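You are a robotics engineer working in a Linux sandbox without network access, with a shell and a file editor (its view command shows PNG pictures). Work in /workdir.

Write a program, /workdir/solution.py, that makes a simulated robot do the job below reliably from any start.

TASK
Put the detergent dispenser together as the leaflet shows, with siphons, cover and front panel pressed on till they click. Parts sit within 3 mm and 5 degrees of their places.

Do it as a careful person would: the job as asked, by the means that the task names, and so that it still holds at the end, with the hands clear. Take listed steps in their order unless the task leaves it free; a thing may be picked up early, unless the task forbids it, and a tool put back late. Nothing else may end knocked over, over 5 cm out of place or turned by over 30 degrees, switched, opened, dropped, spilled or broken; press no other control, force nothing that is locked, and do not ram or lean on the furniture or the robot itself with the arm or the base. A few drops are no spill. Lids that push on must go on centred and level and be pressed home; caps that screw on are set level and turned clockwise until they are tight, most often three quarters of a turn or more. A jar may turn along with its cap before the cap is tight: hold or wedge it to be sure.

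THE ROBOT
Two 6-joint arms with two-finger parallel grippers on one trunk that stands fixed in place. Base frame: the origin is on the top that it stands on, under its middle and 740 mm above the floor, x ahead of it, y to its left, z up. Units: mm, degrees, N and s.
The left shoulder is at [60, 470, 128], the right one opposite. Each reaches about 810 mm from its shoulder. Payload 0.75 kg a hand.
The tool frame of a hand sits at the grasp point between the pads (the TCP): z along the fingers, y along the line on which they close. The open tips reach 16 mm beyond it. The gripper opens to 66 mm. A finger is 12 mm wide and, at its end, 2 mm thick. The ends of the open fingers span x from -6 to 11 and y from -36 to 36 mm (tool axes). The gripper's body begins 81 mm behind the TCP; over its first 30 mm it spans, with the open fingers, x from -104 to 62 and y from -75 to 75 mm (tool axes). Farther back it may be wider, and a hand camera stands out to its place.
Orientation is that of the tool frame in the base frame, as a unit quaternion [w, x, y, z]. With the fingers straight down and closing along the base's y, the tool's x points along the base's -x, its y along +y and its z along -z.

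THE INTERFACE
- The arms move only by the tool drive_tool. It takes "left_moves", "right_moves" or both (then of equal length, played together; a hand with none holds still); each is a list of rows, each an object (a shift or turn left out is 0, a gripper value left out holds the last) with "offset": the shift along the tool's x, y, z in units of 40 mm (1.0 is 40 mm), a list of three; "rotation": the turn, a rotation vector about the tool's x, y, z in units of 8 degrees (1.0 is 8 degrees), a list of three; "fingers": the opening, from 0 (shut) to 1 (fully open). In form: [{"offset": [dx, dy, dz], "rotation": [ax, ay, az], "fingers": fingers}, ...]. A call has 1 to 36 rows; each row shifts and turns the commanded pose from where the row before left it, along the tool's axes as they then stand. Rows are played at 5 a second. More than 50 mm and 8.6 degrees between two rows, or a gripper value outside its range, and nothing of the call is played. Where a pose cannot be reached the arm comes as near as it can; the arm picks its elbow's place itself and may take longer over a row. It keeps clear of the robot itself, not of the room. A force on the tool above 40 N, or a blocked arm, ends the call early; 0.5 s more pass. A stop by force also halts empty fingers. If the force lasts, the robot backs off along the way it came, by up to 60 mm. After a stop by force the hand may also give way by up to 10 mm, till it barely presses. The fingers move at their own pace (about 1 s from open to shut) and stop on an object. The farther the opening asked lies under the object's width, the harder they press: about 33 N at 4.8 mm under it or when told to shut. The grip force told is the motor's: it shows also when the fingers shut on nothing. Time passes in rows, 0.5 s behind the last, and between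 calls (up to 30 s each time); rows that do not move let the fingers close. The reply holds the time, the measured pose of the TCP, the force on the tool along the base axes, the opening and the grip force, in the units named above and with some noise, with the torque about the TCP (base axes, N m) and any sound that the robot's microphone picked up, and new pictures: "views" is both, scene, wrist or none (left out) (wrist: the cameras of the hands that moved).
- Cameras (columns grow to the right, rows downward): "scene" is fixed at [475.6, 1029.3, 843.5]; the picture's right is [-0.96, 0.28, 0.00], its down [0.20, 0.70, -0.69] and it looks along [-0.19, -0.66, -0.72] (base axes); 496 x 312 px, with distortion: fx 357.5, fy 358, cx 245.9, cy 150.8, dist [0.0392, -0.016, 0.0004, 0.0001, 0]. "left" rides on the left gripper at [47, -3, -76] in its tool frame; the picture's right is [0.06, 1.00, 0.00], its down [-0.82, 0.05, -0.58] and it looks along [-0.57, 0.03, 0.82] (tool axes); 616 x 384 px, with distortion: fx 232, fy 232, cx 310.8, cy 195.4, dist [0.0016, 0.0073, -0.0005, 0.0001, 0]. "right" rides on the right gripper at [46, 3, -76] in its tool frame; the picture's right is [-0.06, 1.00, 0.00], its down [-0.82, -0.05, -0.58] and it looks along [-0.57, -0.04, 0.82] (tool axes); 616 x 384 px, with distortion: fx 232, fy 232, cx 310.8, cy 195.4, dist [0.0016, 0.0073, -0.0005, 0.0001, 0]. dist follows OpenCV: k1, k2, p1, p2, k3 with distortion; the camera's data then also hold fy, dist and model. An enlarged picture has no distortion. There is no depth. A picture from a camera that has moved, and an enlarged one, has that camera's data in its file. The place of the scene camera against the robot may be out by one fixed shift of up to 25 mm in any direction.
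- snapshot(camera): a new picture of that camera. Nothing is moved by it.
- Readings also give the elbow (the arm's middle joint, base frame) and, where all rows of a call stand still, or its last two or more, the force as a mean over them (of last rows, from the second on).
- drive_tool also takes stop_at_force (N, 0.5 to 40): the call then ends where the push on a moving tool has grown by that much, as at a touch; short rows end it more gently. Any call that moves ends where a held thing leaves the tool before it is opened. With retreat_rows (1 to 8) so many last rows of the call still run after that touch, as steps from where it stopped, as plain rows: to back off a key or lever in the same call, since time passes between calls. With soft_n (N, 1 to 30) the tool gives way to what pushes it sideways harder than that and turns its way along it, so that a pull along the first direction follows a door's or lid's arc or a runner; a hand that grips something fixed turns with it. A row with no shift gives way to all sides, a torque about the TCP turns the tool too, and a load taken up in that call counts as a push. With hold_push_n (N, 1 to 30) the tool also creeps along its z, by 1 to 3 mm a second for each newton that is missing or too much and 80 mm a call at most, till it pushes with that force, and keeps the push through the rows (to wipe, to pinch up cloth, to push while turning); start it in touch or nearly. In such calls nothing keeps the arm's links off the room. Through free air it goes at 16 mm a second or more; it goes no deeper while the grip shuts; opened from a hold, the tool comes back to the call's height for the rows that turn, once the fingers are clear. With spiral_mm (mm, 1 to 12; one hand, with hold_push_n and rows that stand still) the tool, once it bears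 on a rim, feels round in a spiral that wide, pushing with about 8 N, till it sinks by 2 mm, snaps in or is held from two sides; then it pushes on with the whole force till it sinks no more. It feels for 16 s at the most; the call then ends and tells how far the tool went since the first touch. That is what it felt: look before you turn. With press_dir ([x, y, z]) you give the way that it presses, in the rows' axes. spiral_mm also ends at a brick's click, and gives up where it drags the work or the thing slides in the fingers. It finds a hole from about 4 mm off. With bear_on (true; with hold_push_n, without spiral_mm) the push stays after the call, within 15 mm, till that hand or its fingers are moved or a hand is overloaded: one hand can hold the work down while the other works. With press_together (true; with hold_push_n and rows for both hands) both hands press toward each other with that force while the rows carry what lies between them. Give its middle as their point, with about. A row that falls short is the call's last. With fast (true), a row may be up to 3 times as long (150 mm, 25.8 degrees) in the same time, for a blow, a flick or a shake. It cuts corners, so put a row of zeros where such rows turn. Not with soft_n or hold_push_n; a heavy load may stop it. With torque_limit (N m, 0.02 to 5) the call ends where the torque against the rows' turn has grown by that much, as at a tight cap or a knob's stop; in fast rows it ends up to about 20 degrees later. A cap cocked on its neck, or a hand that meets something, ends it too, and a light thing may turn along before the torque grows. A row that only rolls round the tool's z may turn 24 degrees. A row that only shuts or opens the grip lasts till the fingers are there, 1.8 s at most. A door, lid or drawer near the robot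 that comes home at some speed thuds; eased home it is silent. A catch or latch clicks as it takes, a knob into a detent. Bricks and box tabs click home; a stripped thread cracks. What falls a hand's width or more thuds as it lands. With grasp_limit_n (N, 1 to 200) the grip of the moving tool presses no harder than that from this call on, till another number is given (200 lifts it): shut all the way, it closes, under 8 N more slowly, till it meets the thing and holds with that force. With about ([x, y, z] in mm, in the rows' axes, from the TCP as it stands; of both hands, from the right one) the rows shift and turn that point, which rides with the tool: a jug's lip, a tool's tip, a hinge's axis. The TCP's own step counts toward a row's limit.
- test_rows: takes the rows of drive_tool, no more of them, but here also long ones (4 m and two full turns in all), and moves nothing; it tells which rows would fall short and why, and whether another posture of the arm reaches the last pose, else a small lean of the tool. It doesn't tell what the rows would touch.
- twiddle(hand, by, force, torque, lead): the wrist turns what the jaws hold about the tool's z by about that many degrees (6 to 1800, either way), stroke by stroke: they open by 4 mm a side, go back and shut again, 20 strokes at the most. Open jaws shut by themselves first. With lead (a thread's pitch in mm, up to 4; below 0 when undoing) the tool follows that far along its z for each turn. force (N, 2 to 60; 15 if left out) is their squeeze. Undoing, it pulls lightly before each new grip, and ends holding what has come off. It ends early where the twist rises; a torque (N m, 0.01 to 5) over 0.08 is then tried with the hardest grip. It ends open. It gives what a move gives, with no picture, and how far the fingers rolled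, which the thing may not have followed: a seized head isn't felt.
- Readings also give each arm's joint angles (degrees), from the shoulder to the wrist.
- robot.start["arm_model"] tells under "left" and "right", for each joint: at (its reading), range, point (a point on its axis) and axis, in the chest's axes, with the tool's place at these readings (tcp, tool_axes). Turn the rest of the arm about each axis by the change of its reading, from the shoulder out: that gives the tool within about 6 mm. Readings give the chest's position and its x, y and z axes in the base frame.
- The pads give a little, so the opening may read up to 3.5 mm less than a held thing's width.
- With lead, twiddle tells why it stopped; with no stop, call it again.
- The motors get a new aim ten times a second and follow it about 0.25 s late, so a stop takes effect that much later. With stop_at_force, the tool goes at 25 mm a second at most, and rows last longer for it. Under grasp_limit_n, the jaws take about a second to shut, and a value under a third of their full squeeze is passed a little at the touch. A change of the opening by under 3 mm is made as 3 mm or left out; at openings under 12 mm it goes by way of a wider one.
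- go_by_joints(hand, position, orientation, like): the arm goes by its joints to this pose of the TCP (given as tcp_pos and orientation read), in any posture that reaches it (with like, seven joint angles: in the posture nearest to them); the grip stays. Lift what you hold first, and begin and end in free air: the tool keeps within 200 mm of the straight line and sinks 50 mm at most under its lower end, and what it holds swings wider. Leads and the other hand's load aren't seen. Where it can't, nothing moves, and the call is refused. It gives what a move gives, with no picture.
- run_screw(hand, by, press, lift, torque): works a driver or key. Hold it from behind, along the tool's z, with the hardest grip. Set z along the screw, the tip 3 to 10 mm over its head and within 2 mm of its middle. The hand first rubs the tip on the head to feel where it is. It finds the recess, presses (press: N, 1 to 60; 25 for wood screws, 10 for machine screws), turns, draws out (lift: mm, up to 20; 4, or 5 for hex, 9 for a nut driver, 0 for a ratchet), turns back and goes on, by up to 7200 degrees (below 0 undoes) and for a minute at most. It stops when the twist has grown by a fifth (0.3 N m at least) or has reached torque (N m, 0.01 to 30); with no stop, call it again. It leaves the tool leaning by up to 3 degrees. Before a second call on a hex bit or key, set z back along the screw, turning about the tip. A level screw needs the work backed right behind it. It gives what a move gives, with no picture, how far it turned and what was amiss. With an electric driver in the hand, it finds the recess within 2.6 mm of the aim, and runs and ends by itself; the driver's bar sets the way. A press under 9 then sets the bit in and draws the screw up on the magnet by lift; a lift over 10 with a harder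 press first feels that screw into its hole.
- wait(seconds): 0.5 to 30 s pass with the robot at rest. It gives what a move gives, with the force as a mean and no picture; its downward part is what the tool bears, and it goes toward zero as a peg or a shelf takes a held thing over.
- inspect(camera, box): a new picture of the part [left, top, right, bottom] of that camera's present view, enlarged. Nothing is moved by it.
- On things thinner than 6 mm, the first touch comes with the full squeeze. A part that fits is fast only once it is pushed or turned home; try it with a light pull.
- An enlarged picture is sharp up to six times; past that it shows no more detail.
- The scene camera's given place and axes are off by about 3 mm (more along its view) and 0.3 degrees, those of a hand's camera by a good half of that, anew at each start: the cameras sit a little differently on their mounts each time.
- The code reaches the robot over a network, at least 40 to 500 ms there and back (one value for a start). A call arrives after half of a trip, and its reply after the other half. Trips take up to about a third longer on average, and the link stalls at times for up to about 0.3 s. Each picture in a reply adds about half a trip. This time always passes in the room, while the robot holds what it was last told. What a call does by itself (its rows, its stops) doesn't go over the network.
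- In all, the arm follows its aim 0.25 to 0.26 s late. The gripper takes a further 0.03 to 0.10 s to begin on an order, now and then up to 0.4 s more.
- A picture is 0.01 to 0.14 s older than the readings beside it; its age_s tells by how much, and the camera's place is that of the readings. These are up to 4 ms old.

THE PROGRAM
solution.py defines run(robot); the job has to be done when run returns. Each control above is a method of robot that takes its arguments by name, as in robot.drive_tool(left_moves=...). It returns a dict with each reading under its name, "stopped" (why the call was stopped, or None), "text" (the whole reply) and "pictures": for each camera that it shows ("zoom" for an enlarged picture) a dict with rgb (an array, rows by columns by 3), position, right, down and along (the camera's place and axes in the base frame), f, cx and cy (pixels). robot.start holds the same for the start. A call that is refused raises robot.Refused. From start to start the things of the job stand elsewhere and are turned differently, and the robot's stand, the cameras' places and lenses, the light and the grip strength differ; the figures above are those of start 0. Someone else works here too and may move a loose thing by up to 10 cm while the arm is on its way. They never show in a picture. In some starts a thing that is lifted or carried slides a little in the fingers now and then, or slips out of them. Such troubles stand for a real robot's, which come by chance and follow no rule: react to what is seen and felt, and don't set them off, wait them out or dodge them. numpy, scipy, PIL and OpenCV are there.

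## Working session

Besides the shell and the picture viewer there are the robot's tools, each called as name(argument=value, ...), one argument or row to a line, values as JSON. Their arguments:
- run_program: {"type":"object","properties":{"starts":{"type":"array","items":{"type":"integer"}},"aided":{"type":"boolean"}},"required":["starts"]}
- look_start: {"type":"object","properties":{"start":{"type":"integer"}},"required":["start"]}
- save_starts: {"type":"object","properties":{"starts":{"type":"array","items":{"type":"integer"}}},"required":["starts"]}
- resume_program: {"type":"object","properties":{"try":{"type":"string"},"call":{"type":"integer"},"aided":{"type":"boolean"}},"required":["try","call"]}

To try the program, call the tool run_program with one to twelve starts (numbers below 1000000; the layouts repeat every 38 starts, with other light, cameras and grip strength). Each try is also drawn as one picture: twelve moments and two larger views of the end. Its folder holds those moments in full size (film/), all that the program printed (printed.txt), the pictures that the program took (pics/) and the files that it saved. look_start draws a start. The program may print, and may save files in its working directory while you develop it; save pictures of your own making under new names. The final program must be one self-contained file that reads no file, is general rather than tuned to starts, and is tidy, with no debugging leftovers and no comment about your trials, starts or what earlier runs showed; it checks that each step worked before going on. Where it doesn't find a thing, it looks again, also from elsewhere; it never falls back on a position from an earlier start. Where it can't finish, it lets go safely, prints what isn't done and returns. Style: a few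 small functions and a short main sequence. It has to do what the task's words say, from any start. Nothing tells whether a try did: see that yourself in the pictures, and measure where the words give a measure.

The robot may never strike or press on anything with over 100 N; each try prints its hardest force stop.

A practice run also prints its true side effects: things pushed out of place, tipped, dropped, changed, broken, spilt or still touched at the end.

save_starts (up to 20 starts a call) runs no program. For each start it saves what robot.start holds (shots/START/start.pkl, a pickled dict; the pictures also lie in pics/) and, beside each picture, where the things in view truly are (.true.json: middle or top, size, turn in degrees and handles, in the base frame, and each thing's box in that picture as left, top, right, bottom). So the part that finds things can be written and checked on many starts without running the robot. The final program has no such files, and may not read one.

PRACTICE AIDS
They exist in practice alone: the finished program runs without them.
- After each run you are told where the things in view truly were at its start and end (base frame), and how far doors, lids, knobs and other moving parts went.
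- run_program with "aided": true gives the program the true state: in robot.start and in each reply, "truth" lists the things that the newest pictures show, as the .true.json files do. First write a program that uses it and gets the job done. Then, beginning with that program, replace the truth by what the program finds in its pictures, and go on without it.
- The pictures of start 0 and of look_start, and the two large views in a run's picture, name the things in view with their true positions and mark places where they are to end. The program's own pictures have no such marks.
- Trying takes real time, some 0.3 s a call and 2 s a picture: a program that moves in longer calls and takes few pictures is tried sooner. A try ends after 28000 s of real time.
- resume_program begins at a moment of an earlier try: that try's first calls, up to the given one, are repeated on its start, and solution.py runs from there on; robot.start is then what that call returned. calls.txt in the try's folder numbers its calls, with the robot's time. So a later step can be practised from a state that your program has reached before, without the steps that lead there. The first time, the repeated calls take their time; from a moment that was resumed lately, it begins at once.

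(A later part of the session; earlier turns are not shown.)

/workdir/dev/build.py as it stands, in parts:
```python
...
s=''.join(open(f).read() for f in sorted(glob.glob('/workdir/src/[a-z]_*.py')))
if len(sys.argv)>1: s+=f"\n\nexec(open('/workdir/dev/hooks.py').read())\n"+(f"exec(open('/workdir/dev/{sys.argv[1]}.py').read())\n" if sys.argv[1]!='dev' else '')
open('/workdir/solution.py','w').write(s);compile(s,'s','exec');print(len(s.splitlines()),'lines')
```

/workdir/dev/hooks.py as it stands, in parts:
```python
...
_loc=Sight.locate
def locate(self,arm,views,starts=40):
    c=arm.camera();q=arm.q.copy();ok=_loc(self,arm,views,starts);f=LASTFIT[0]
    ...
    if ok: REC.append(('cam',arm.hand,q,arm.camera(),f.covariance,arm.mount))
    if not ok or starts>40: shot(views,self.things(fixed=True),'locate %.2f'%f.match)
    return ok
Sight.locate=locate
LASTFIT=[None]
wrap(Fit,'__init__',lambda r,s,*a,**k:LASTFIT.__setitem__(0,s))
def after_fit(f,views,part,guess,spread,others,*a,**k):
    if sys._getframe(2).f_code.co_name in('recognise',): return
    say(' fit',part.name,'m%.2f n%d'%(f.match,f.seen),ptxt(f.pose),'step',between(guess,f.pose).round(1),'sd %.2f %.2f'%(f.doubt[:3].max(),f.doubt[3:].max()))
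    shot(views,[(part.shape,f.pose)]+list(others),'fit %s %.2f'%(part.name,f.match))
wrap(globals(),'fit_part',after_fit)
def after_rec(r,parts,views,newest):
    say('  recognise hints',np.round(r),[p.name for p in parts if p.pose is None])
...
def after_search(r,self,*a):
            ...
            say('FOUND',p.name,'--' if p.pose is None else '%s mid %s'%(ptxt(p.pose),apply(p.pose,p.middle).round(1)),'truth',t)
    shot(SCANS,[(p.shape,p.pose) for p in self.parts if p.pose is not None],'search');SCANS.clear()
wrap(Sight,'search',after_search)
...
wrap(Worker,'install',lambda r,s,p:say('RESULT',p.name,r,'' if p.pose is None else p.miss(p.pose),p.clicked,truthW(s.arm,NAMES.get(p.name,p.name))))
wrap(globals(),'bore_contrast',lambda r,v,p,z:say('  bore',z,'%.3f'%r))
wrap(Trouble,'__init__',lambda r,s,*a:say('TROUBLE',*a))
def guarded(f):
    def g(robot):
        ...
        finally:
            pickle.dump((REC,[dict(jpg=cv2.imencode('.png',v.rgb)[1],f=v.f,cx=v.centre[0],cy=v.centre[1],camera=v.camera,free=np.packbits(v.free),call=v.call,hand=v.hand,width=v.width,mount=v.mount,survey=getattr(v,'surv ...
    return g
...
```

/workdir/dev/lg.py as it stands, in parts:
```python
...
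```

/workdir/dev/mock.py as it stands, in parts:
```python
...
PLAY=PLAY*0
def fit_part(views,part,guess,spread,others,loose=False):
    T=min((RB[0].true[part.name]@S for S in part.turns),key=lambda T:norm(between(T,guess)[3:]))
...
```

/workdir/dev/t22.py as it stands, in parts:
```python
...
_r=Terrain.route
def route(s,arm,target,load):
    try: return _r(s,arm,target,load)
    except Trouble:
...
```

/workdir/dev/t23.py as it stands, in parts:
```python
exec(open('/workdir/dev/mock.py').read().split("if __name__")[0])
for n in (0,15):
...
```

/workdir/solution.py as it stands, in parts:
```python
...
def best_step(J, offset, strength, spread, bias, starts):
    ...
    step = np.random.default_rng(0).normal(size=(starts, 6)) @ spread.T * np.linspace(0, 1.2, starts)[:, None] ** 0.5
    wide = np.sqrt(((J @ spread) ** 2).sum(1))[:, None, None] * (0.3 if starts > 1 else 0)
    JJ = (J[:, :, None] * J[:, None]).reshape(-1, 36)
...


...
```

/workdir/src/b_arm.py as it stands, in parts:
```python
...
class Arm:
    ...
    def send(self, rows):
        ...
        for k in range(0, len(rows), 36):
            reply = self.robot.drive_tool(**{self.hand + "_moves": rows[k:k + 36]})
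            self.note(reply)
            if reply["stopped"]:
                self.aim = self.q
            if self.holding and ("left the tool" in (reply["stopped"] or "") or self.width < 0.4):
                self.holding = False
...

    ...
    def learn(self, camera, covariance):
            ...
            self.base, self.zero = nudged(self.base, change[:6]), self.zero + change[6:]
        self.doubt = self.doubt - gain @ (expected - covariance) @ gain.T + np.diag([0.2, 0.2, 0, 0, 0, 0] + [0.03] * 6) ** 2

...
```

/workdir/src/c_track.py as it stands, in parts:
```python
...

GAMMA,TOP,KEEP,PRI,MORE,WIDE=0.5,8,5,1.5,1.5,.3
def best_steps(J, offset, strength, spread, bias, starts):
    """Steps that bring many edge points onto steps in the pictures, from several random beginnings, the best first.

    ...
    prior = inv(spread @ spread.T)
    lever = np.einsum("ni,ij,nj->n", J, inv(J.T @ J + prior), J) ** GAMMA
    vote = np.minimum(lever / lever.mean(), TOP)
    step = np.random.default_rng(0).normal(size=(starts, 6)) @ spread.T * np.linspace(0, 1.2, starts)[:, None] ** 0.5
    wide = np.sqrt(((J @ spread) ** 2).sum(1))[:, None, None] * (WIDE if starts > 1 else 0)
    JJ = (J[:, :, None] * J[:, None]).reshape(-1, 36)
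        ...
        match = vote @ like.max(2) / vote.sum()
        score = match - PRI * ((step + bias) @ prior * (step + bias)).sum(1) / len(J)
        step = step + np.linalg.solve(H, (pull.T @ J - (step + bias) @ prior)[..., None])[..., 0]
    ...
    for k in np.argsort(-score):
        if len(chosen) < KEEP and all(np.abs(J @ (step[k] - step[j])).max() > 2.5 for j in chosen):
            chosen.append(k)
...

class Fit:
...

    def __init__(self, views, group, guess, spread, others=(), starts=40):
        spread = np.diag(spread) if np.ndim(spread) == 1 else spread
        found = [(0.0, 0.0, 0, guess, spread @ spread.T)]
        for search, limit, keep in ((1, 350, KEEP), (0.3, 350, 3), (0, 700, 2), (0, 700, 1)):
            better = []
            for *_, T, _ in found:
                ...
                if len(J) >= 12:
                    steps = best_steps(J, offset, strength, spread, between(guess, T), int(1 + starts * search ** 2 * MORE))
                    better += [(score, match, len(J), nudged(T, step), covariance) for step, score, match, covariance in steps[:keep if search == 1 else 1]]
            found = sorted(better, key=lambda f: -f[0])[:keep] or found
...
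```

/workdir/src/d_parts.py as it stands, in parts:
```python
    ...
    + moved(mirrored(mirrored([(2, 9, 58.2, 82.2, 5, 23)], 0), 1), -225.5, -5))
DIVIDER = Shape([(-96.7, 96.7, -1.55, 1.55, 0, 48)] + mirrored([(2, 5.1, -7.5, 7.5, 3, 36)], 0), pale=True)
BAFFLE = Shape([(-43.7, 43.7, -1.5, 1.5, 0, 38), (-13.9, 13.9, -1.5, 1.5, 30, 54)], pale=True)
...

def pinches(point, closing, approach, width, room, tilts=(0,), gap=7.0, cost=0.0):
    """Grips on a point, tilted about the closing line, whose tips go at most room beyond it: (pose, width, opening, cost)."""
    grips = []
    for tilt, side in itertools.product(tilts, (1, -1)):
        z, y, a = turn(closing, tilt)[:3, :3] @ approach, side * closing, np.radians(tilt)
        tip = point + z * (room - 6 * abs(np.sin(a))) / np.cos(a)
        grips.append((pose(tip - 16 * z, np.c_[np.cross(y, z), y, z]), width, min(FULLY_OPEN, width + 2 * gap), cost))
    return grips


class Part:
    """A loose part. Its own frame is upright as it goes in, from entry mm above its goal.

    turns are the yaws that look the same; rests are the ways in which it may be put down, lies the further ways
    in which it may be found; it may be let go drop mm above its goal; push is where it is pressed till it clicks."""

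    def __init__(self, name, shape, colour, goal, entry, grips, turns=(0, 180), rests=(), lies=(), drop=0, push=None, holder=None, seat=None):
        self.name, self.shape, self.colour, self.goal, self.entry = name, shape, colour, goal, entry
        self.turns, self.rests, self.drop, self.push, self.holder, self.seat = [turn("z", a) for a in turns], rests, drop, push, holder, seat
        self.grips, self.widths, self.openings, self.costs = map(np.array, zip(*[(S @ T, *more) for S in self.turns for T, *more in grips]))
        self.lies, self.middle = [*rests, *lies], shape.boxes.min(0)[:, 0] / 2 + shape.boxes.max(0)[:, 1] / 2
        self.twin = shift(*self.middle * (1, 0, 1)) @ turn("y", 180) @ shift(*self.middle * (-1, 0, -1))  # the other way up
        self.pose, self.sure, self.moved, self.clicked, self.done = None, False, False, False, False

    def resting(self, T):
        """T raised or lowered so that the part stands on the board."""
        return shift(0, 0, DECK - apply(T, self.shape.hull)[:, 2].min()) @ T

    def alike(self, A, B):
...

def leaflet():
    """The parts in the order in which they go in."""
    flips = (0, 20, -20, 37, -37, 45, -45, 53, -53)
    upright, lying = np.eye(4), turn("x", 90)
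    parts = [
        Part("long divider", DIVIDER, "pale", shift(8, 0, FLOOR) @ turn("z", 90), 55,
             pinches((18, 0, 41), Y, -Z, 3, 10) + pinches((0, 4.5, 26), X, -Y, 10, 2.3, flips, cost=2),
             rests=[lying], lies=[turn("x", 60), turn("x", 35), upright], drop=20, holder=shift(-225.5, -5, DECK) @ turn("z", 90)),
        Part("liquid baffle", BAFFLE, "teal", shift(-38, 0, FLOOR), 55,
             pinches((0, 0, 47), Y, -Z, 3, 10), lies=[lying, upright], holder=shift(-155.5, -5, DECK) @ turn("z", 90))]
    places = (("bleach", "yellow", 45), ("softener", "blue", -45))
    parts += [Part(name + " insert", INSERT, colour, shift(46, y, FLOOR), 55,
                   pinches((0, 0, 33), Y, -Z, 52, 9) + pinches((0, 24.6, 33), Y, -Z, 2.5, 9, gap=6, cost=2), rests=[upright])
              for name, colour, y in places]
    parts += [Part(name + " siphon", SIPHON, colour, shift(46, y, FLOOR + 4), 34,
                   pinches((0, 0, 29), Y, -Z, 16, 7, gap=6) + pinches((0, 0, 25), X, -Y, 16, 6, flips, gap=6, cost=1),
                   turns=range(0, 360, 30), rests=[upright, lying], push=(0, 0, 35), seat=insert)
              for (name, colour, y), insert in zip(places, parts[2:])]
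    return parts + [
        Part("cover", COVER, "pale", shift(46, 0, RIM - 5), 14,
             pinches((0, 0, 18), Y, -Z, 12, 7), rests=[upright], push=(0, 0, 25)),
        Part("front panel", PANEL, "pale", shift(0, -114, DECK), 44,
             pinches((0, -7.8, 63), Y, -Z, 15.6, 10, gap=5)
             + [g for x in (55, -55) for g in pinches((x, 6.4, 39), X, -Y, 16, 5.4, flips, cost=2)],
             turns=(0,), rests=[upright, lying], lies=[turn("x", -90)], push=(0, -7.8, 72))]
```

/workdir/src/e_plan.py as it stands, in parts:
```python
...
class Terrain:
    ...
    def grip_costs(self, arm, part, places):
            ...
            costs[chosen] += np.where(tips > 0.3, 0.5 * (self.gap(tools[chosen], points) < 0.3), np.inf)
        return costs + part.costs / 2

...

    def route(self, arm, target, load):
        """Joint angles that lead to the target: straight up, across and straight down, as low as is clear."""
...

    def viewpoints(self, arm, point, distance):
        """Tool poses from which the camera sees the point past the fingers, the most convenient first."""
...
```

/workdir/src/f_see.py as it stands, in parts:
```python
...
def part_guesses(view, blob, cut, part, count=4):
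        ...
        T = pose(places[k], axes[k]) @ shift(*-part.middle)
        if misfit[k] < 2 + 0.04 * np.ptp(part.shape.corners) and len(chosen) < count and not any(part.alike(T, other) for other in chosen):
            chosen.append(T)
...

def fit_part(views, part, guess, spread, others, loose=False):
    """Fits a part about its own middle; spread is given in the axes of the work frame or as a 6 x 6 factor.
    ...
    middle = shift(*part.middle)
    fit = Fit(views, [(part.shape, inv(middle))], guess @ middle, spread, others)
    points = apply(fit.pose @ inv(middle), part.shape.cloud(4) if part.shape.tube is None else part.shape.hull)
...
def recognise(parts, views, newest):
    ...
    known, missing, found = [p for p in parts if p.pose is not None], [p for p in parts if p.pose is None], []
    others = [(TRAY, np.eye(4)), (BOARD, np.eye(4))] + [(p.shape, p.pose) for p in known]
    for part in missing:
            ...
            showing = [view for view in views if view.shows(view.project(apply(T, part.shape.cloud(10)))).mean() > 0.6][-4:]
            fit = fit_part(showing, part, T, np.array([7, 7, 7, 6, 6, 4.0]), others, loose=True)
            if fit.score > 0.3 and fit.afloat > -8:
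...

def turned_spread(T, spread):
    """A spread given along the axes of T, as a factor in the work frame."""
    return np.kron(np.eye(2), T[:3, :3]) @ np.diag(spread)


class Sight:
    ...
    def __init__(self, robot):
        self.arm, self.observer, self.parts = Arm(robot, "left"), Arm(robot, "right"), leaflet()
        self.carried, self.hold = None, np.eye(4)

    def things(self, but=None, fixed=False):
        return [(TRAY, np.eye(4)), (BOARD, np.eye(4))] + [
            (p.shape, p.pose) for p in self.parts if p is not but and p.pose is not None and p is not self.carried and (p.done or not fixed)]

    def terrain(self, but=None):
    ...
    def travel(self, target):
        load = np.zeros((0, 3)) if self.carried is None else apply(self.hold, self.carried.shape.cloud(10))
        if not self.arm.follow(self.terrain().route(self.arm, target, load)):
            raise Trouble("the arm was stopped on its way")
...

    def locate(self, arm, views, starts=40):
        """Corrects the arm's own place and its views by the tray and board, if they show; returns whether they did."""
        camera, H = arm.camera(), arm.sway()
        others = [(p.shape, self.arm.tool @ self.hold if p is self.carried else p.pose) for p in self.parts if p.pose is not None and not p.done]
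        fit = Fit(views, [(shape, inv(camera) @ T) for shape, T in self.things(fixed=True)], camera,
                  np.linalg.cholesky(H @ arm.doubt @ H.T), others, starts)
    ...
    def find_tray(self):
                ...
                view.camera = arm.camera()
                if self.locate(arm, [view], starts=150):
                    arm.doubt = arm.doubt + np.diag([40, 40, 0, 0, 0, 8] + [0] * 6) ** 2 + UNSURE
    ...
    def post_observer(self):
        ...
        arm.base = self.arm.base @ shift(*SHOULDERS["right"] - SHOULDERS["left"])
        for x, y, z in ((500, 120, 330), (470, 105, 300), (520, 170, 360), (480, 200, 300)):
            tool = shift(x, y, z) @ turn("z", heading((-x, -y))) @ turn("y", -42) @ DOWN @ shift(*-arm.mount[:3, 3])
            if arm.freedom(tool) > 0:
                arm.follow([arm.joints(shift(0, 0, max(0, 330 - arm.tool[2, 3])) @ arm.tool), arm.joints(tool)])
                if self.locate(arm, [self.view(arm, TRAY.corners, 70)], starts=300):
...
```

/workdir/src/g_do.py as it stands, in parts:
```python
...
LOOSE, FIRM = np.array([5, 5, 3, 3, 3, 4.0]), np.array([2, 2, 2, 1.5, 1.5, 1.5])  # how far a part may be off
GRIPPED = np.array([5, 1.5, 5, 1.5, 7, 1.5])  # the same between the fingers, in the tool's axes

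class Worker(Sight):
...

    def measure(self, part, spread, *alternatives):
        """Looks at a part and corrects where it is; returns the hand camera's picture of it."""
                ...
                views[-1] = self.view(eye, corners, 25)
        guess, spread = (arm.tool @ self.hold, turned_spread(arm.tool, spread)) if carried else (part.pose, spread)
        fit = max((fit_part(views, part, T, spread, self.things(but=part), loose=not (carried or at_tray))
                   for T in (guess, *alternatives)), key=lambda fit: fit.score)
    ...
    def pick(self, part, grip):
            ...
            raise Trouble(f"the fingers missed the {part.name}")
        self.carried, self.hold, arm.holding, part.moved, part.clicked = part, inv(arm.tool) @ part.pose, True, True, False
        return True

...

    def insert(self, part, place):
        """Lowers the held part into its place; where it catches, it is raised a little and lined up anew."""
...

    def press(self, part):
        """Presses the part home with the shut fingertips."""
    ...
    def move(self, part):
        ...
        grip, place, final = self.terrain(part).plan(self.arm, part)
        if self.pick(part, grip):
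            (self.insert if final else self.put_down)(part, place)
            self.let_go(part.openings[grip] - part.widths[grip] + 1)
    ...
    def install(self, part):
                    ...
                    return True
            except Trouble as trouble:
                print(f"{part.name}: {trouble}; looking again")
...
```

View /workdir/runs/020_start20/film.png

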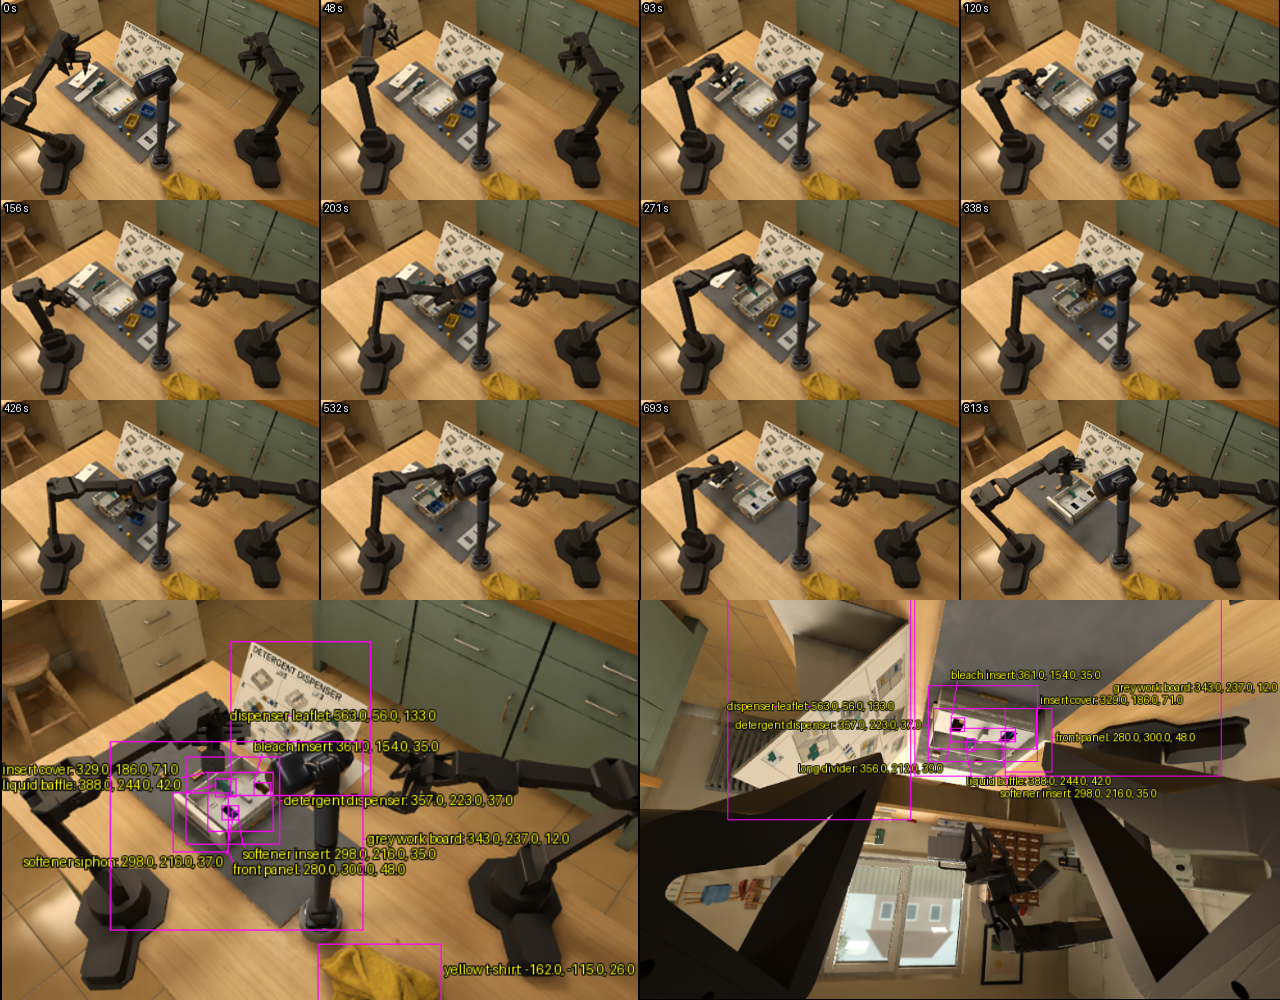

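```bash
cd /workdir; cp -r src src_020; python3 - <<'E'
import re
def sub(f,a,b,n=1):
    s=open(f).read();assert s.count(a)>=1,(f,a);open(f,'w').write(s.replace(a,b) if n==0 else s.replace(a,b,n))
c='src/c_track.py'
sub(c,"GAMMA,TOP,KEEP,PRI,MORE,WIDE=0.5,8,5,1.5,1.5,.3\n","")
sub(c,"def best_steps(J, offset, strength, spread, bias, starts):","def best_steps(J, offset, strength, spread, bias, starts, count):")
sub(c,'''    lever = np.einsum("ni,ij,nj->n", J, inv(J.T @ J + prior), J) ** GAMMA
    vote = np.minimum(lever / lever.mean(), TOP)''','''    lever = np.sqrt(np.einsum("ni,ij,nj->n", J, inv(J.T @ J + prior), J))
    vote = np.minimum(lever / lever.mean(), 8)''')
sub(c,"(WIDE if starts > 1 else 0)","(0.3 if starts > 1 else 0)")
sub(c,"match - PRI *","match - 1.5 *")
sub(c,"len(chosen) < KEEP","len(chosen) < count")
sub(c,"others=(), starts=40):","others=(), starts=200):")
sub(c,'''        for search, limit, keep in ((1, 350, KEEP), (0.3, 350, 3), (0, 700, 2), (0, 700, 1)):
            better = []''','''        for search, limit, share in ((1, 350, 0.045), (0.3, 350, 0.012), (0, 700, 0.006), (0, 700, 0)):
            better, keep = [], 1 + int(min(starts, 200) * share)''')
sub(c,'''int(1 + starts * search ** 2 * MORE))
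                    better += [(score, match, len(J), nudged(T, step), covariance) for step, score, match, covariance in steps[:keep if search == 1 else 1]]''','''int(1 + starts * search ** 2), keep if search == 1 else 1)
                    better += [(score, match, len(J), nudged(T, step), covariance) for step, score, match, covariance in steps]''')

b='src/b_arm.py'
sub(b,'''        self.doubt = self.doubt - gain @ (expected - covariance) @ gain.T + np.diag([0.2, 0.2, 0, 0, 0, 0] + [0.03] * 6) ** 2''',
'''        self.doubt = self.doubt - gain @ (expected - covariance) @ gain.T + np.diag([0.3, 0.3, 0.2, 0, 0, 0] + [0.12] * 6) ** 2''')
sub(b,'''            reply = self.robot.drive_tool(**{self.hand + "_moves": rows[k:k + 36]})
''','''            try:
                reply = self.robot.drive_tool(**{self.hand + "_moves": rows[k:k + 36]})
            except self.robot.Refused as refusal:
                raise Trouble(str(refusal))
''')

d='src/d_parts.py'
s=open(d).read()
i,j=s.index('def pinches'),s.index('    def resting')
s=s[:i]+'''def pinches(point, closing, approach, width, room, tilts=(0,), gap=7.0, cost=0.0):
    """Grips, tilted about the closing line, whose foremost corners go room beyond a point: (pose, width, opening, cost)."""
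    grips = []
    for tilt, side in itertools.product(tilts, (1, -1)):
        z, y = turn(closing, tilt)[:3, :3] @ approach, side * closing
        x = np.cross(y, z)
        tip = point + approach * room - 6 * np.sign(round(x @ approach, 3)) * x
        grips.append((pose(tip - 16 * z, np.c_[x, y, z]), width, min(FULLY_OPEN, width + 2 * gap), cost))
    return grips


class Part:
    """A loose part. Its own frame is upright as it goes in.

    levels are the heights above its goal at which it is lined up on its way in, at the first one turned by skew;
    turns are the yaws that look the same; rests are the ways in which it may be put down, lies the further ways
    in which it may be found; it may be let go drop mm above its goal; push is where it is pressed till it clicks."""

    def __init__(self, name, shape, colour, goal, levels, grips, skew=0, turns=(0, 180), rests=(), lies=(), drop=0, push=None, holder=None, seat=None):
        self.name, self.shape, self.colour, self.goal, self.levels, self.skew = name, shape, colour, goal, levels, skew
        self.turns, self.rests, self.drop, self.push, self.holder, self.seat = [turn("z", a) for a in turns], rests, drop, push, holder, seat
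        self.grips, self.widths, self.openings, self.costs = map(np.array, zip(*[(S @ T, *more) for S in self.turns for T, *more in grips]))
        self.lies, self.middle = [*rests, *lies], shape.boxes.min(0)[:, 0] / 2 + shape.boxes.max(0)[:, 1] / 2
        self.twin = shift(*self.middle * (1, 0, 1)) @ turn("y", 180) @ shift(*self.middle * (-1, 0, -1))  # the other way up
        self.pose, self.sure, self.moved, self.clicked, self.done = None, False, False, False, False
        self.failures = np.zeros(len(self.grips))

'''+s[j:]
i=s.index('def leaflet')
s=s[:i]+'''def leaflet():
    """The parts in the order in which they go in."""
    flips = (0, 20, -20, 37, -37, 45, -45, 53, -53)
    upright, lying = np.eye(4), turn("x", 90)
    parts = [
        Part("long divider", DIVIDER, "pale", shift(8, 0, FLOOR) @ turn("z", 90), (55, 41, 28),
             pinches((23, 0, 30), Y, -Z, 3, 10) + pinches((0, 4.5, 29), X, -Y, 10, 2.3, flips, cost=2), skew=11,
             rests=[lying], lies=[turn("x", 60), turn("x", 35), upright], drop=20, holder=shift(-225.5, -5, DECK) @ turn("z", 90)),
        Part("liquid baffle", BAFFLE, "teal", shift(-38, 0, FLOOR), (55, 41, 28),
             pinches((0, 0, 38), Y, -Z, 3, 10) + pinches((0, 0, 47), X, -Y, 28, 1, flips, cost=2), skew=18,
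             rests=[lying], lies=[turn("x", 60), turn("x", 35), upright], holder=shift(-155.5, -5, DECK) @ turn("z", 90))]
    places = (("bleach", "yellow", 45), ("softener", "blue", -45))
    box_grips = (pinches((0, 0, 33), Y, -Z, 52, 9) + pinches((0, 24.6, 33), Y, -Z, 2.5, 9, gap=6, cost=2)
                 + [g for way in (X, Z) for g in pinches((0, 0, 20), Y, way, 52, 6, flips, cost=3)]
                 + pinches((0, 0, 20), Y, -Z, 52, 6, flips[3:], cost=3) + pinches((0, 20, 20), Z, -Y, 40, 12, flips, cost=3)
                 + pinches((28, 0, 20), Z, -X, 40, 12, flips, cost=3))
    parts += [Part(name + " insert", INSERT, colour, shift(46, y, FLOOR), (55,), box_grips,
                   rests=[upright, upright, turn("y", 90)], lies=[upright, lying, turn("x", 180)]) for name, colour, y in places]
    parts += [Part(name + " siphon", SIPHON, colour, shift(46, y, FLOOR + 4), (34,),
                   pinches((0, 0, 29), Y, -Z, 16, 7, gap=6) + pinches((0, 0, 25), X, -Y, 16, 6, flips, gap=6, cost=1),
                   turns=range(0, 360, 30), rests=[upright, lying], push=(0, 0, 35), seat=insert)
              for (name, colour, y), insert in zip(places, parts[2:])]
    return parts + [
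        Part("cover", COVER, "pale", shift(46, 0, RIM - 5), (14,),
             pinches((0, 0, 18), Y, -Z, 12, 7), rests=[upright], push=(0, 0, 25)),
        Part("front panel", PANEL, "pale", shift(0, -114, DECK), (44,),
             pinches((0, -7.8, 58), Y, -Z, 15.6, 10, gap=5)
             + [g for x in (55, -55) for g in pinches((x, 6.4, 41), X, -Y, 16, 5.4, flips, cost=2)],
             turns=(0,), rests=[upright, lying], lies=[turn("x", -90)], push=(0, -7.8, 72))]
'''
open(d,'w').write(s)

e='src/e_plan.py'
sub(e,"        return costs + part.costs / 2","        return costs + part.costs / 2 + part.failures")
s=open(e).read()
i,j=s.index('    def route'),s.index('    def viewpoints')
s=s[:i]+'''    def route(self, arm, target, load, floor):
        """Joint angles that lead to the target: straight up, across above the floor and straight down, as low as is clear.

        Beside the trunk the arm swings out before it turns the hand."""
        points = np.vstack([HAND.cloud(16), finger_points(round(arm.width))[::3], load])
        ends, best = np.array([arm.tool, target]), (-np.inf, None)
        for swing, lifts in itertools.product((0, 20, 40), sorted(itertools.product((0, 25, 50, 80, 120, 170), repeat=2), key=sum)):
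            up, down = (np.array([shift(0, 0, h) @ T for h in np.linspace(0, lift, lift // 15 + 1)]) for T, lift in zip(ends, lifts))
            if min(arm.freedom(up[1:]).min(initial=1), arm.freedom(down).min()) >= 0 and best[0] < (10 if swing else 22):
                up, down = arm.joints(up), arm.joints(down[::-1])
                out = [q + np.eye(6)[0] * np.clip(-45 - q[0], -swing, swing) for q in (up[-1], down[0])]
                legs = zip([up[-1], *out], [*out, down[0]])
                tools = np.array([arm.base @ forward(q + arm.zero) for a, b in legs for q in np.linspace(a, b, int(np.abs(a - b).max() / 2.5) + 1)])
                gap = min(self.gap(tools, points).min(), max(10, (points @ tools[:, 2, :3].T + tools[:, 2, 3]).min() - floor))
                if gap > best[0]:
                    best = gap, [*up[1:], *out[:2 * (swing > 0)], *down]
        if best[0] < 3:
            raise Trouble("there is no clear way for the hand")
        return best[1]

'''+s[j:]
open(e,'w').write(s)

f='src/f_see.py'
sub(f,"def fit_part(views, part, guess, spread, others, loose=False):","def fit_part(views, part, guess, spread, others, loose=False, starts=200):")
sub(f,"guess @ middle, spread, others)","guess @ middle, spread, others, starts)")
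sub(f,"others, loose=True)","others, loose=True, starts=40)")
sub(f,'''def turned_spread(T, spread):
    """A spread given along the axes of T, as a factor in the work frame."""
    return np.kron(np.eye(2), T[:3, :3]) @ np.diag(spread)
''','''def spread_about(point, T, spread):
    """A spread given in the frame T, as a factor about a point in the axes of the work frame."""
    factor = np.kron(np.eye(2), T[:3, :3]) @ np.diag(spread)
    factor[:3] += np.cross(np.radians(factor[3:].T), point - T[:3, 3]).T
    return factor
''')
sub(f,'''    def things(self, but=None, fixed=False):
        return [(TRAY, np.eye(4)), (BOARD, np.eye(4))] + [
            (p.shape, p.pose) for p in self.parts if p is not but and p.pose is not None and p is not self.carried and (p.done or not fixed)]
''','''    def things(self, but=None):
        return FIXED + [(p.shape, p.pose) for p in self.parts if p is not but and p.pose is not None and p is not self.carried]
''')
sub(f,"others = [(TRAY, np.eye(4)), (BOARD, np.eye(4))] + [(p.shape, p.pose) for p in known]","others = FIXED + [(p.shape, p.pose) for p in known]")
sub(d,"DIVIDER = Shape","FIXED = [(TRAY, np.eye(4)), (BOARD, np.eye(4))]\nDIVIDER = Shape")
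sub(f,'''        if not self.arm.follow(self.terrain().route(self.arm, target, load)):''','''        floor = 85 if any(part.pose is None for part in self.parts) else 45
        if not self.arm.follow(self.terrain().route(self.arm, target, load, floor)):''')
sub(f,"def locate(self, arm, views, starts=40):","def locate(self, arm, views, starts=200):")
sub(f,"for p in self.parts if p.pose is not None and not p.done]","for p in self.parts if p.pose is not None]")
sub(f,"[(shape, inv(camera) @ T) for shape, T in self.things(fixed=True)]","[(shape, inv(camera)) for shape in (TRAY, BOARD)]")
sub(f,"if self.locate(arm, [view], starts=150):","if self.locate(arm, [view]):")
sub(f,"for x, y, z in ((500, 120, 330), (470, 105, 300), (520, 170, 360), (480, 200, 300)):","for x, y, z in ((390, 290, 400), (420, 250, 370), (370, 270, 380), (500, 120, 330)):")
sub(f,'turn("y", -42)','turn("y", -38)')
sub(f,"max(0, 330 - arm.tool[2, 3])","max(0, 360 - arm.tool[2, 3])")

g='src/g_do.py'
sub(g,"GRIPPED = np.array([5, 1.5, 5, 1.5, 7, 1.5])","GRIPPED = np.array([4, 1.1, 4, 1.2, 7, 1.2])")
sub(g,'''        guess, spread = (arm.tool @ self.hold, turned_spread(arm.tool, spread)) if carried else (part.pose, spread)
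''','''        guess = arm.tool @ self.centred(self.hold) if carried else part.pose
        spread = spread_about(apply(guess, part.middle), arm.tool @ shift(0, 0, 10), spread) if carried else spread
''')
sub(g,'''    def measure(self, part, spread''','''    def centred(self, hold):
        """The nearest hold in which the fingers lie flat on the part and have it in their middle."""
        grip = self.carried.grips[self.grip]
        return nudged(np.eye(4), between(np.eye(4), hold @ grip) * (1, 0, 1, 0, 1, 0)) @ inv(grip)

    def measure(self, part, spread''')
sub(g,'''        self.carried, self.hold, arm.holding, part.moved, part.clicked = part, inv(arm.tool) @ part.pose, True, True, False
''','''        self.carried, self.grip, arm.holding, part.moved, part.clicked = part, grip, True, True, False
        self.hold = self.centred(inv(arm.tool) @ part.pose)
''')
sub(f,"self.carried, self.hold = None, np.eye(4)","self.carried, self.grip, self.hold = None, 0, np.eye(4)")
s=open(g).read()
i,j=s.index('    def insert'),s.index('    def press')
s=s[:i]+'''    def line_up(self, part, place):
        """Brings the held part to this pose and looks at it there; returns how far it has been pushed up in the fingers."""
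        self.arm.settle(place @ inv(self.hold), 1.2)
        expected = self.hold
        self.measure(part, GRIPPED)
        return (apply(part.pose, part.shape.corners) - apply(self.arm.tool @ expected, part.shape.corners))[:, 2].max()

    def insert(self, part, place):
        """Lowers the held part into its place level by level; where it catches, it goes back a level and is lined up anew."""
        arm, low = self.arm, place[2, 3] - part.goal[2, 3]
        stages = [shift(0, 0, level - low) @ place for level in part.levels if level > low] + [place]
        skews = [turn("z", side * part.skew) for side in (1, -1)]
        skew = max(skews, key=lambda S: arm.freedom(stages[0] @ S @ inv(self.hold)))
        self.travel(shift(0, 0, 6) @ stages[0] @ skew @ inv(self.hold))
        self.measure(part, GRIPPED)
        k = misses = 0
        while misses < 8:
            turned, last = skew if k == 0 else np.eye(4), k == len(stages) - 2
            if self.line_up(part, stages[k] @ turned) > 3.5 and k > 0:
                k, misses = k - 1, misses + 1
                continue
            aside = shift(*0.2 * misses * np.array([np.cos(2.4 * misses), np.sin(2.4 * misses), 0]))
            here, below, clicks = *(aside @ T @ turned @ inv(self.hold) for T in stages[k:k + 2]), arm.clicks
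            arm.settle(here, 0.7)
            left = arm.glide(shift(0, 0, -4 * last) @ below, -Z) - 4 * last
            if part.push and left < 4 and arm.clicks == clicks:
                left = arm.glide(shift(0, 0, -8) @ below, -Z, STRONGEST + min(misses, 3) * 2, 1.5) - 8
            part.clicked = arm.clicks > clicks
            if part.clicked or (last and left < 2.5 and (not part.push or misses > 2)):
                return
            k, misses = (k + 1, misses) if left < 3.5 and not last else (k, misses + 1)
        raise Trouble(f"the {part.name} does not go in")

'''+s[j:]
open(g,'w').write(s)
sub(g,'''        if self.pick(part, grip):
''','''        part.failures[grip] += 0.4
        if self.pick(part, grip):
''')
sub(g,"            except Trouble as trouble:","            except (Trouble, ValueError) as trouble:")
sub('src/z_main.py',"except (Trouble, robot.Refused) as trouble:","except (Trouble, ValueError, robot.Refused) as trouble:")
h='dev/hooks.py'
sub(h,"def locate(self,arm,views,starts=40):","def locate(self,arm,views,starts=200):")
sub(h,"if not ok or starts>40: shot(views,self.things(fixed=True)","if not ok or starts>200 or CALLS[0]<4: shot(views,self.things()")
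sub(h,"    shot(views,[(part.shape,f.pose)]","    FITS.append((CALLS[0],part.name,[VIEWS.index(v) for v in views],guess,spread,[(SHAPES.index(s),T) for s,T in others],k,f.pose,f.match,truthW(None,NAMES.get(part.name,part.name))))\n    shot(views,[(part.shape,f.pose)]")
sub(h,"LASTFIT=[None]","LASTFIT=[None];FITS=[];SHAPES=[TRAY,BOARD,DIVIDER,BAFFLE,INSERT,SIPHON,COVER,PANEL]")
sub(h,"say('end')","pickle.dump(FITS,open('fits.pkl','wb'));say('end')")
sub(h,"'step',between(guess,f.pose).round(1),","'step',between(guess,f.pose).round(1),'err',terr(part,f.pose),")
sub(h,"def after_rec(","def terr(part,T):\n    t=truthW(None,NAMES.get(part.name,part.name));p=apply(T,part.shape.corners)\n    return '' if t is None else (apply(T,part.middle)-t[0]).round(1)\ndef after_rec(")
sub(h,"wrap(globals(),'bore_contrast'","wrap(Worker,'line_up',lambda r,*a:r>2 and say('  PUSHED %.1f'%r))\nwrap(globals(),'bore_contrast'")
sub('dev/lg.py',"|bore|","|bore|PUSHED|")
sub('dev/mock.py',"others,loose=False):","others,loose=False,starts=0):")
E
python3 dev/mock.py 2>&1 | cut -c1-200 | awk '!s[$0]++' | head -90
```

```text
0 softener siphon: there is no clear way for the hand; looking again
softener siphon: there is no clear way for the hand; looking again
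The dispenser is put together.
    ld21* lb0* bi1* si0* bs60* ss9 ss9 ss8 ss41* cc0* fp26 fp0* 277 calls 12s
1 The dispenser is put together.
    ld16* lb0* bi0* si0* bs13 bs41* ss7 ss13 ss41* cc0* fp7 fp13 fp0* 340 calls 9s
2 The dispenser is put together.
    ld3 ld17* lb0* bi1* si0* bs20* ss81* cc0* fp27 fp0* 264 calls 5s
3 The dispenser is put together.
    ld21* lb0* bi1* si1* bs20* ss81* cc0* fp2 fp13 fp0* 260 calls 6s
4 softener siphon: there is no clear way for the hand; looking again
Not done: softener siphon, cover, front panel
    ld21* lb0* bi1* si1* bs101* 238 calls 22s
5 The dispenser is put together.
    ld21* lb0* bi1* si0* bs100* ss9 ss41* cc0* fp0* 237 calls 5s
6 The dispenser is put together.
    ld21* lb0* bi0* si1* bs20* ss81* cc0* fp0* 212 calls 4s
7 The dispenser is put together.
    ld21* lb0* bi1* si0* bs7 bs13 bs41* ss8 ss41* cc0* fp3 fp13 fp0* 333 calls 9s
8 The dispenser is put together.
    ld3 ld17* lb0* bi1* si0* bs1* ss3 ss8 ss41* cc0* fp26 fp0* 310 calls 7s
9 The dispenser is put together.
    ld21* lb0* bi0* si0* bs20* ss81* cc0* fp0* 213 calls 4s
10 The dispenser is put together.
    ld3 ld17* lb0* bi1* si0* bs20* ss81* cc0* fp21 fp13 fp0* 285 calls 6s
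11 The dispenser is put together.
    ld21* lb0* bi1* si1* bs20* ss81* cc0* fp31 fp0* 233 calls 5s
12 The dispenser is put together.
    ld21* lb0* bi0* si1* bs3 bs12 bs41* ss81* cc0* fp26 fp0* 282 calls 7s
13 The dispenser is put together.
    ld17* lb0* bi1* si0* bs20* ss81* cc1* fp0* 219 calls 4s
14 The dispenser is put together.
    ld21* lb0* bi0* si0* bs20* ss81* cc0* fp31 fp0* 233 calls 5s
15 The dispenser is put together.
    ld21* lb0* bi1* si1* bs20* ss13 ss61* cc1* fp20 fp8 fp0* 285 calls 7s
16 The dispenser is put together.
    ld21* lb0* bi1* si1* bs20* ss81* cc0* fp8 fp0* 235 calls 5s
17 The dispenser is put together.
    ld21* lb0* bi1* si0* bs20* ss81* cc0* fp31 fp0* 237 calls 5s
18 The dispenser is put together.
    ld21* lb0* bi0* si1* bs60* ss8 ss41* cc0* fp0* 237 calls 6s
19 The dispenser is put together.
    ld21* lb0* bi0* si1* bs11 bs13 bs41* ss81* cc0* fp26 fp0* 288 calls 8s
20 The dispenser is put together.
    ld16* lb0* bi0* si0* bs20* ss81* cc0* fp27 fp0* 240 calls 5s
21 The dispenser is put together.
    ld21* lb0* bi0* si0* bs20* ss81* cc0* fp0* 211 calls 4s
22 The dispenser is put together.
    ld21* lb0* bi1* si1* bs1* ss13 ss41* cc0* fp0* 238 calls 5s
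23 The dispenser is put together.
    ld21* lb0* bi0* si0* bs20* ss81* cc0* fp31 fp0* 235 calls 5s
24 The dispenser is put together.
    ld3 ld17* lb0* bi0* si1* bs9 bs101* ss8 ss41* cc0* fp3 fp13 fp0* 344 calls 9s
25 The dispenser is put together.
    ld3 ld17* lb0* bi1* si0* bs1* ss3 ss13 ss41* cc0* fp3 fp13 fp0* 337 calls 9s
26 The dispenser is put together.
    ld21* lb0* bi1* si1* bs60* ss8 ss41* cc0* fp35 fp0* 259 calls 6s
27 The dispenser is put together.
    ld16* lb0* bi1* si3* bs20* ss81* cc0* fp26 fp0* 245 calls 5s
28 The dispenser is put together.
    ld21* lb0* bi1* si0* bs20* ss81* cc0* fp0* 213 calls 4s
29 The dispenser is put together.
    ld21* lb0* bi1* si1* bs8 bs41* ss81* cc0* fp0* 239 calls 5s
30 The dispenser is put together.
    ld21* lb0* bi1* si1* bs13 bs1* ss81* cc0* fp2 fp13 fp0* 289 calls 7s
31 The dispenser is put together.
    ld21* lb0* bi1* si1* bs2 bs12 bs41* ss2 ss12 ss41* cc0* fp8 fp0* 333 calls 9s
32 The dispenser is put together.
    ld21* lb0* bi1* si1* bs3 bs13 bs41* ss13 ss41* cc0* fp0* 285 calls 7s
33 The dispenser is put together.
    ld21* lb0* bi0* si1* bs3 bs13 bs41* ss8 ss41* cc0* fp3 fp13 fp0* 331 calls 9s
34 The dispenser is put together.
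    ld6 ld17* lb0* bi1* si0* bs2 bs13 bs41* ss13 ss41* cc0* fp0* 323 calls 8s
35 The dispenser is put together.
    ld21* lb0* bi1* si0* bs13 bs101* ss9 ss41* cc0* fp0* 265 calls 7s
36 The dispenser is put together.
    ld21* lb0* bi1* si0* bs20* ss81* cc0* fp3 fp13 fp0* 261 calls 6s
37 softener siphon: there is no clear way for the hand; looking again
    ld21* lb0* bi1* si0* bs60* ss3 168 calls 9s
```

```bash
cd /workdir; python3 - <<'E'
e='src/e_plan.py'
s=open(e).read()
i,j=s.index('    def route'),s.index('    def viewpoints')
s=s[:i]+'''    def route(self, arm, target, load, floor):
        """Joint angles that lead to the target: straight up, across above the floor and straight down, as low as is clear.

        Where the trunk is in the way, the hand hangs straight down and swings out for the crossing."""
        points = np.vstack([HAND.cloud(16), finger_points(round(arm.width))[::3], load])
        ends, best = np.array([arm.tool, target]), (-np.inf, None)
        for swing, lifts in itertools.product((0, 1, 30), sorted(itertools.product((0, 25, 50, 80, 120, 170), repeat=2), key=sum)):
            up, down = (np.array([shift(0, 0, h) @ T for h in np.linspace(0, lift, lift // 15 + 1)]) for T, lift in zip(ends, lifts))
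            hung = np.array([nudged(T, np.r_[0, 0, 0, np.degrees(np.cross(T[:3, 2], -Z))]) for T in (up[-1], down[-1]) if swing]).reshape(-1, 4, 4)
            if best[0] < (10 if swing else 22) and arm.freedom(np.vstack([up[1:], hung, down])).min() >= 0:
                hung = list(arm.joints(hung))
                hung[1:1] = [q + np.eye(6)[0] * np.clip(-45 - q[0], -swing, swing) for q in hung]
                across = [arm.joints(up[-1]), *hung, arm.joints(down[-1])]
                tools = np.array([arm.base @ forward(q + arm.zero) for a, b in zip(across, across[1:])
                                  for q in np.linspace(a, b, int(np.abs(a - b).max() / 2.5) + 2)])
                gap = min(self.gap(tools, points).min(), max(10, (points @ tools[:, 2, :3].T + tools[:, 2, 3]).min() - floor))
                if gap > best[0]:
                    best = gap, [*arm.joints(up[1:]), *hung, *arm.joints(down[::-1])]
        if best[0] < 3:
            raise Trouble("there is no clear way for the hand")
        return best[1]

'''+s[j:]
open(e,'w').write(s)
E
python3 dev/mock.py 0 4 37 26 2>&1 | cut -c1-200 | uniq | head -30
```

```text
0 The dispenser is put together.
    ld21* lb0* bi1* si0* bs60* ss9 ss41* cc0* fp26 fp0* 263 calls 7s
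4 The dispenser is put together.
    ld21* lb0* bi1* si1* bs101* ss8 ss41* cc0* fp0* 238 calls 5s
37 softener siphon: there is no clear way for the hand; looking again
softener siphon: there is no clear way for the hand; looking again
Not done: softener siphon, cover, front panel
    ld21* lb0* bi1* si0* bs60* ss3 168 calls 9s
26 The dispenser is put together.
    ld21* lb0* bi1* si1* bs60* ss8 ss41* cc0* fp35 fp0* 260 calls 6s
```

```bash
cd /workdir; sed -i 's/def route(s,arm,target,load):/def route(s,arm,target,load,floor):/; s/_r(s,arm,target,load)/_r(s,arm,target,load,floor)/' dev/t22.py; python3 dev/t22.py 37; python3 - <<'E'
exec(open('/workdir/dev/mock.py').read().split("if __name__")[0])
for k,v in layout(37)[1].items(): print(k,ptxt(v))
E
```

```text
FAIL from pick [ 265. -137.  112.] [  41.   12. -148.] [-104.   10.  107.   30.   82.  164.] to [ 163. -129.   79.] [ 13.   0. 180.] [ -71.   -5.  126.   -0.   59. -129.]
[(9, 69), (7, 94), (5, 119), (2, 149), (-2, 189), (-7, 239)]
[(44, 52), (44, 77), (44, 102), (44, 132), (41, 172), (31, 222)]
['ld21*', 'lb0*', 'bi1*', 'si0*', 'bs60*', 'ss3']
long divider [-225.   -5.   11.] [90.  0.  0.]
liquid baffle [-155.   -4.   11.] [90.  0.  0.]
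bleach insert [180. -20.  11.] [0. 0. 0.]
softener insert [158.  92.  11.] [37.  0.  0.]
bleach siphon [ 210. -115.   11.] [0. 0. 0.]
softener siphon [ 139. -135.   19.] [103.   0.  90.]
cover [296.  -5.  11.] [0. 0. 0.]
front panel [-400.   -3.   18.] [83.  0. 80.]
```

```bash
cd /workdir; python3 - <<'E'
e='src/e_plan.py'
s=open(e).read()
i,j=s.index('        Where the trunk is in the way'),s.index('                tools = np.array([arm.base @ forward')
s=s[:i]+'''        Where the trunk is in the way, the arm draws in for the crossing."""
        points = np.vstack([HAND.cloud(16), finger_points(round(arm.width))[::3], load])
        ends, best = np.array([arm.tool, target]), (-np.inf, None)
        for drawn_in, lifts in itertools.product((0, 2), sorted(itertools.product((0, 25, 50, 80, 120, 170), repeat=2), key=sum)):
            up, down = (np.array([shift(0, 0, h) @ T for h in np.linspace(0, lift, lift // 15 + 1)]) for T, lift in zip(ends, lifts))
            if best[0] < (10 if drawn_in else 22) and arm.freedom(np.vstack([up[1:], down])).min() >= 0:
                up, down = arm.joints(up), arm.joints(down[::-1])
                across = [up[-1], *[np.r_[q[0], -18, 120, 0, 78, q[5]] for q in (up[-1], down[0])[:drawn_in]], down[0]]
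'''+s[j:]
s=s.replace("best = gap, [*arm.joints(up[1:]), *hung, *arm.joints(down[::-1])]","best = gap, [*up[1:], *across[1:], *down[1:]]")
open(e,'w').write(s)
E
python3 dev/mock.py 2>&1 | cut -c1-200 | grep -v "calls\|put together" | uniq | head; python3 dev/build.py dev
```

```text
1174 lines
```

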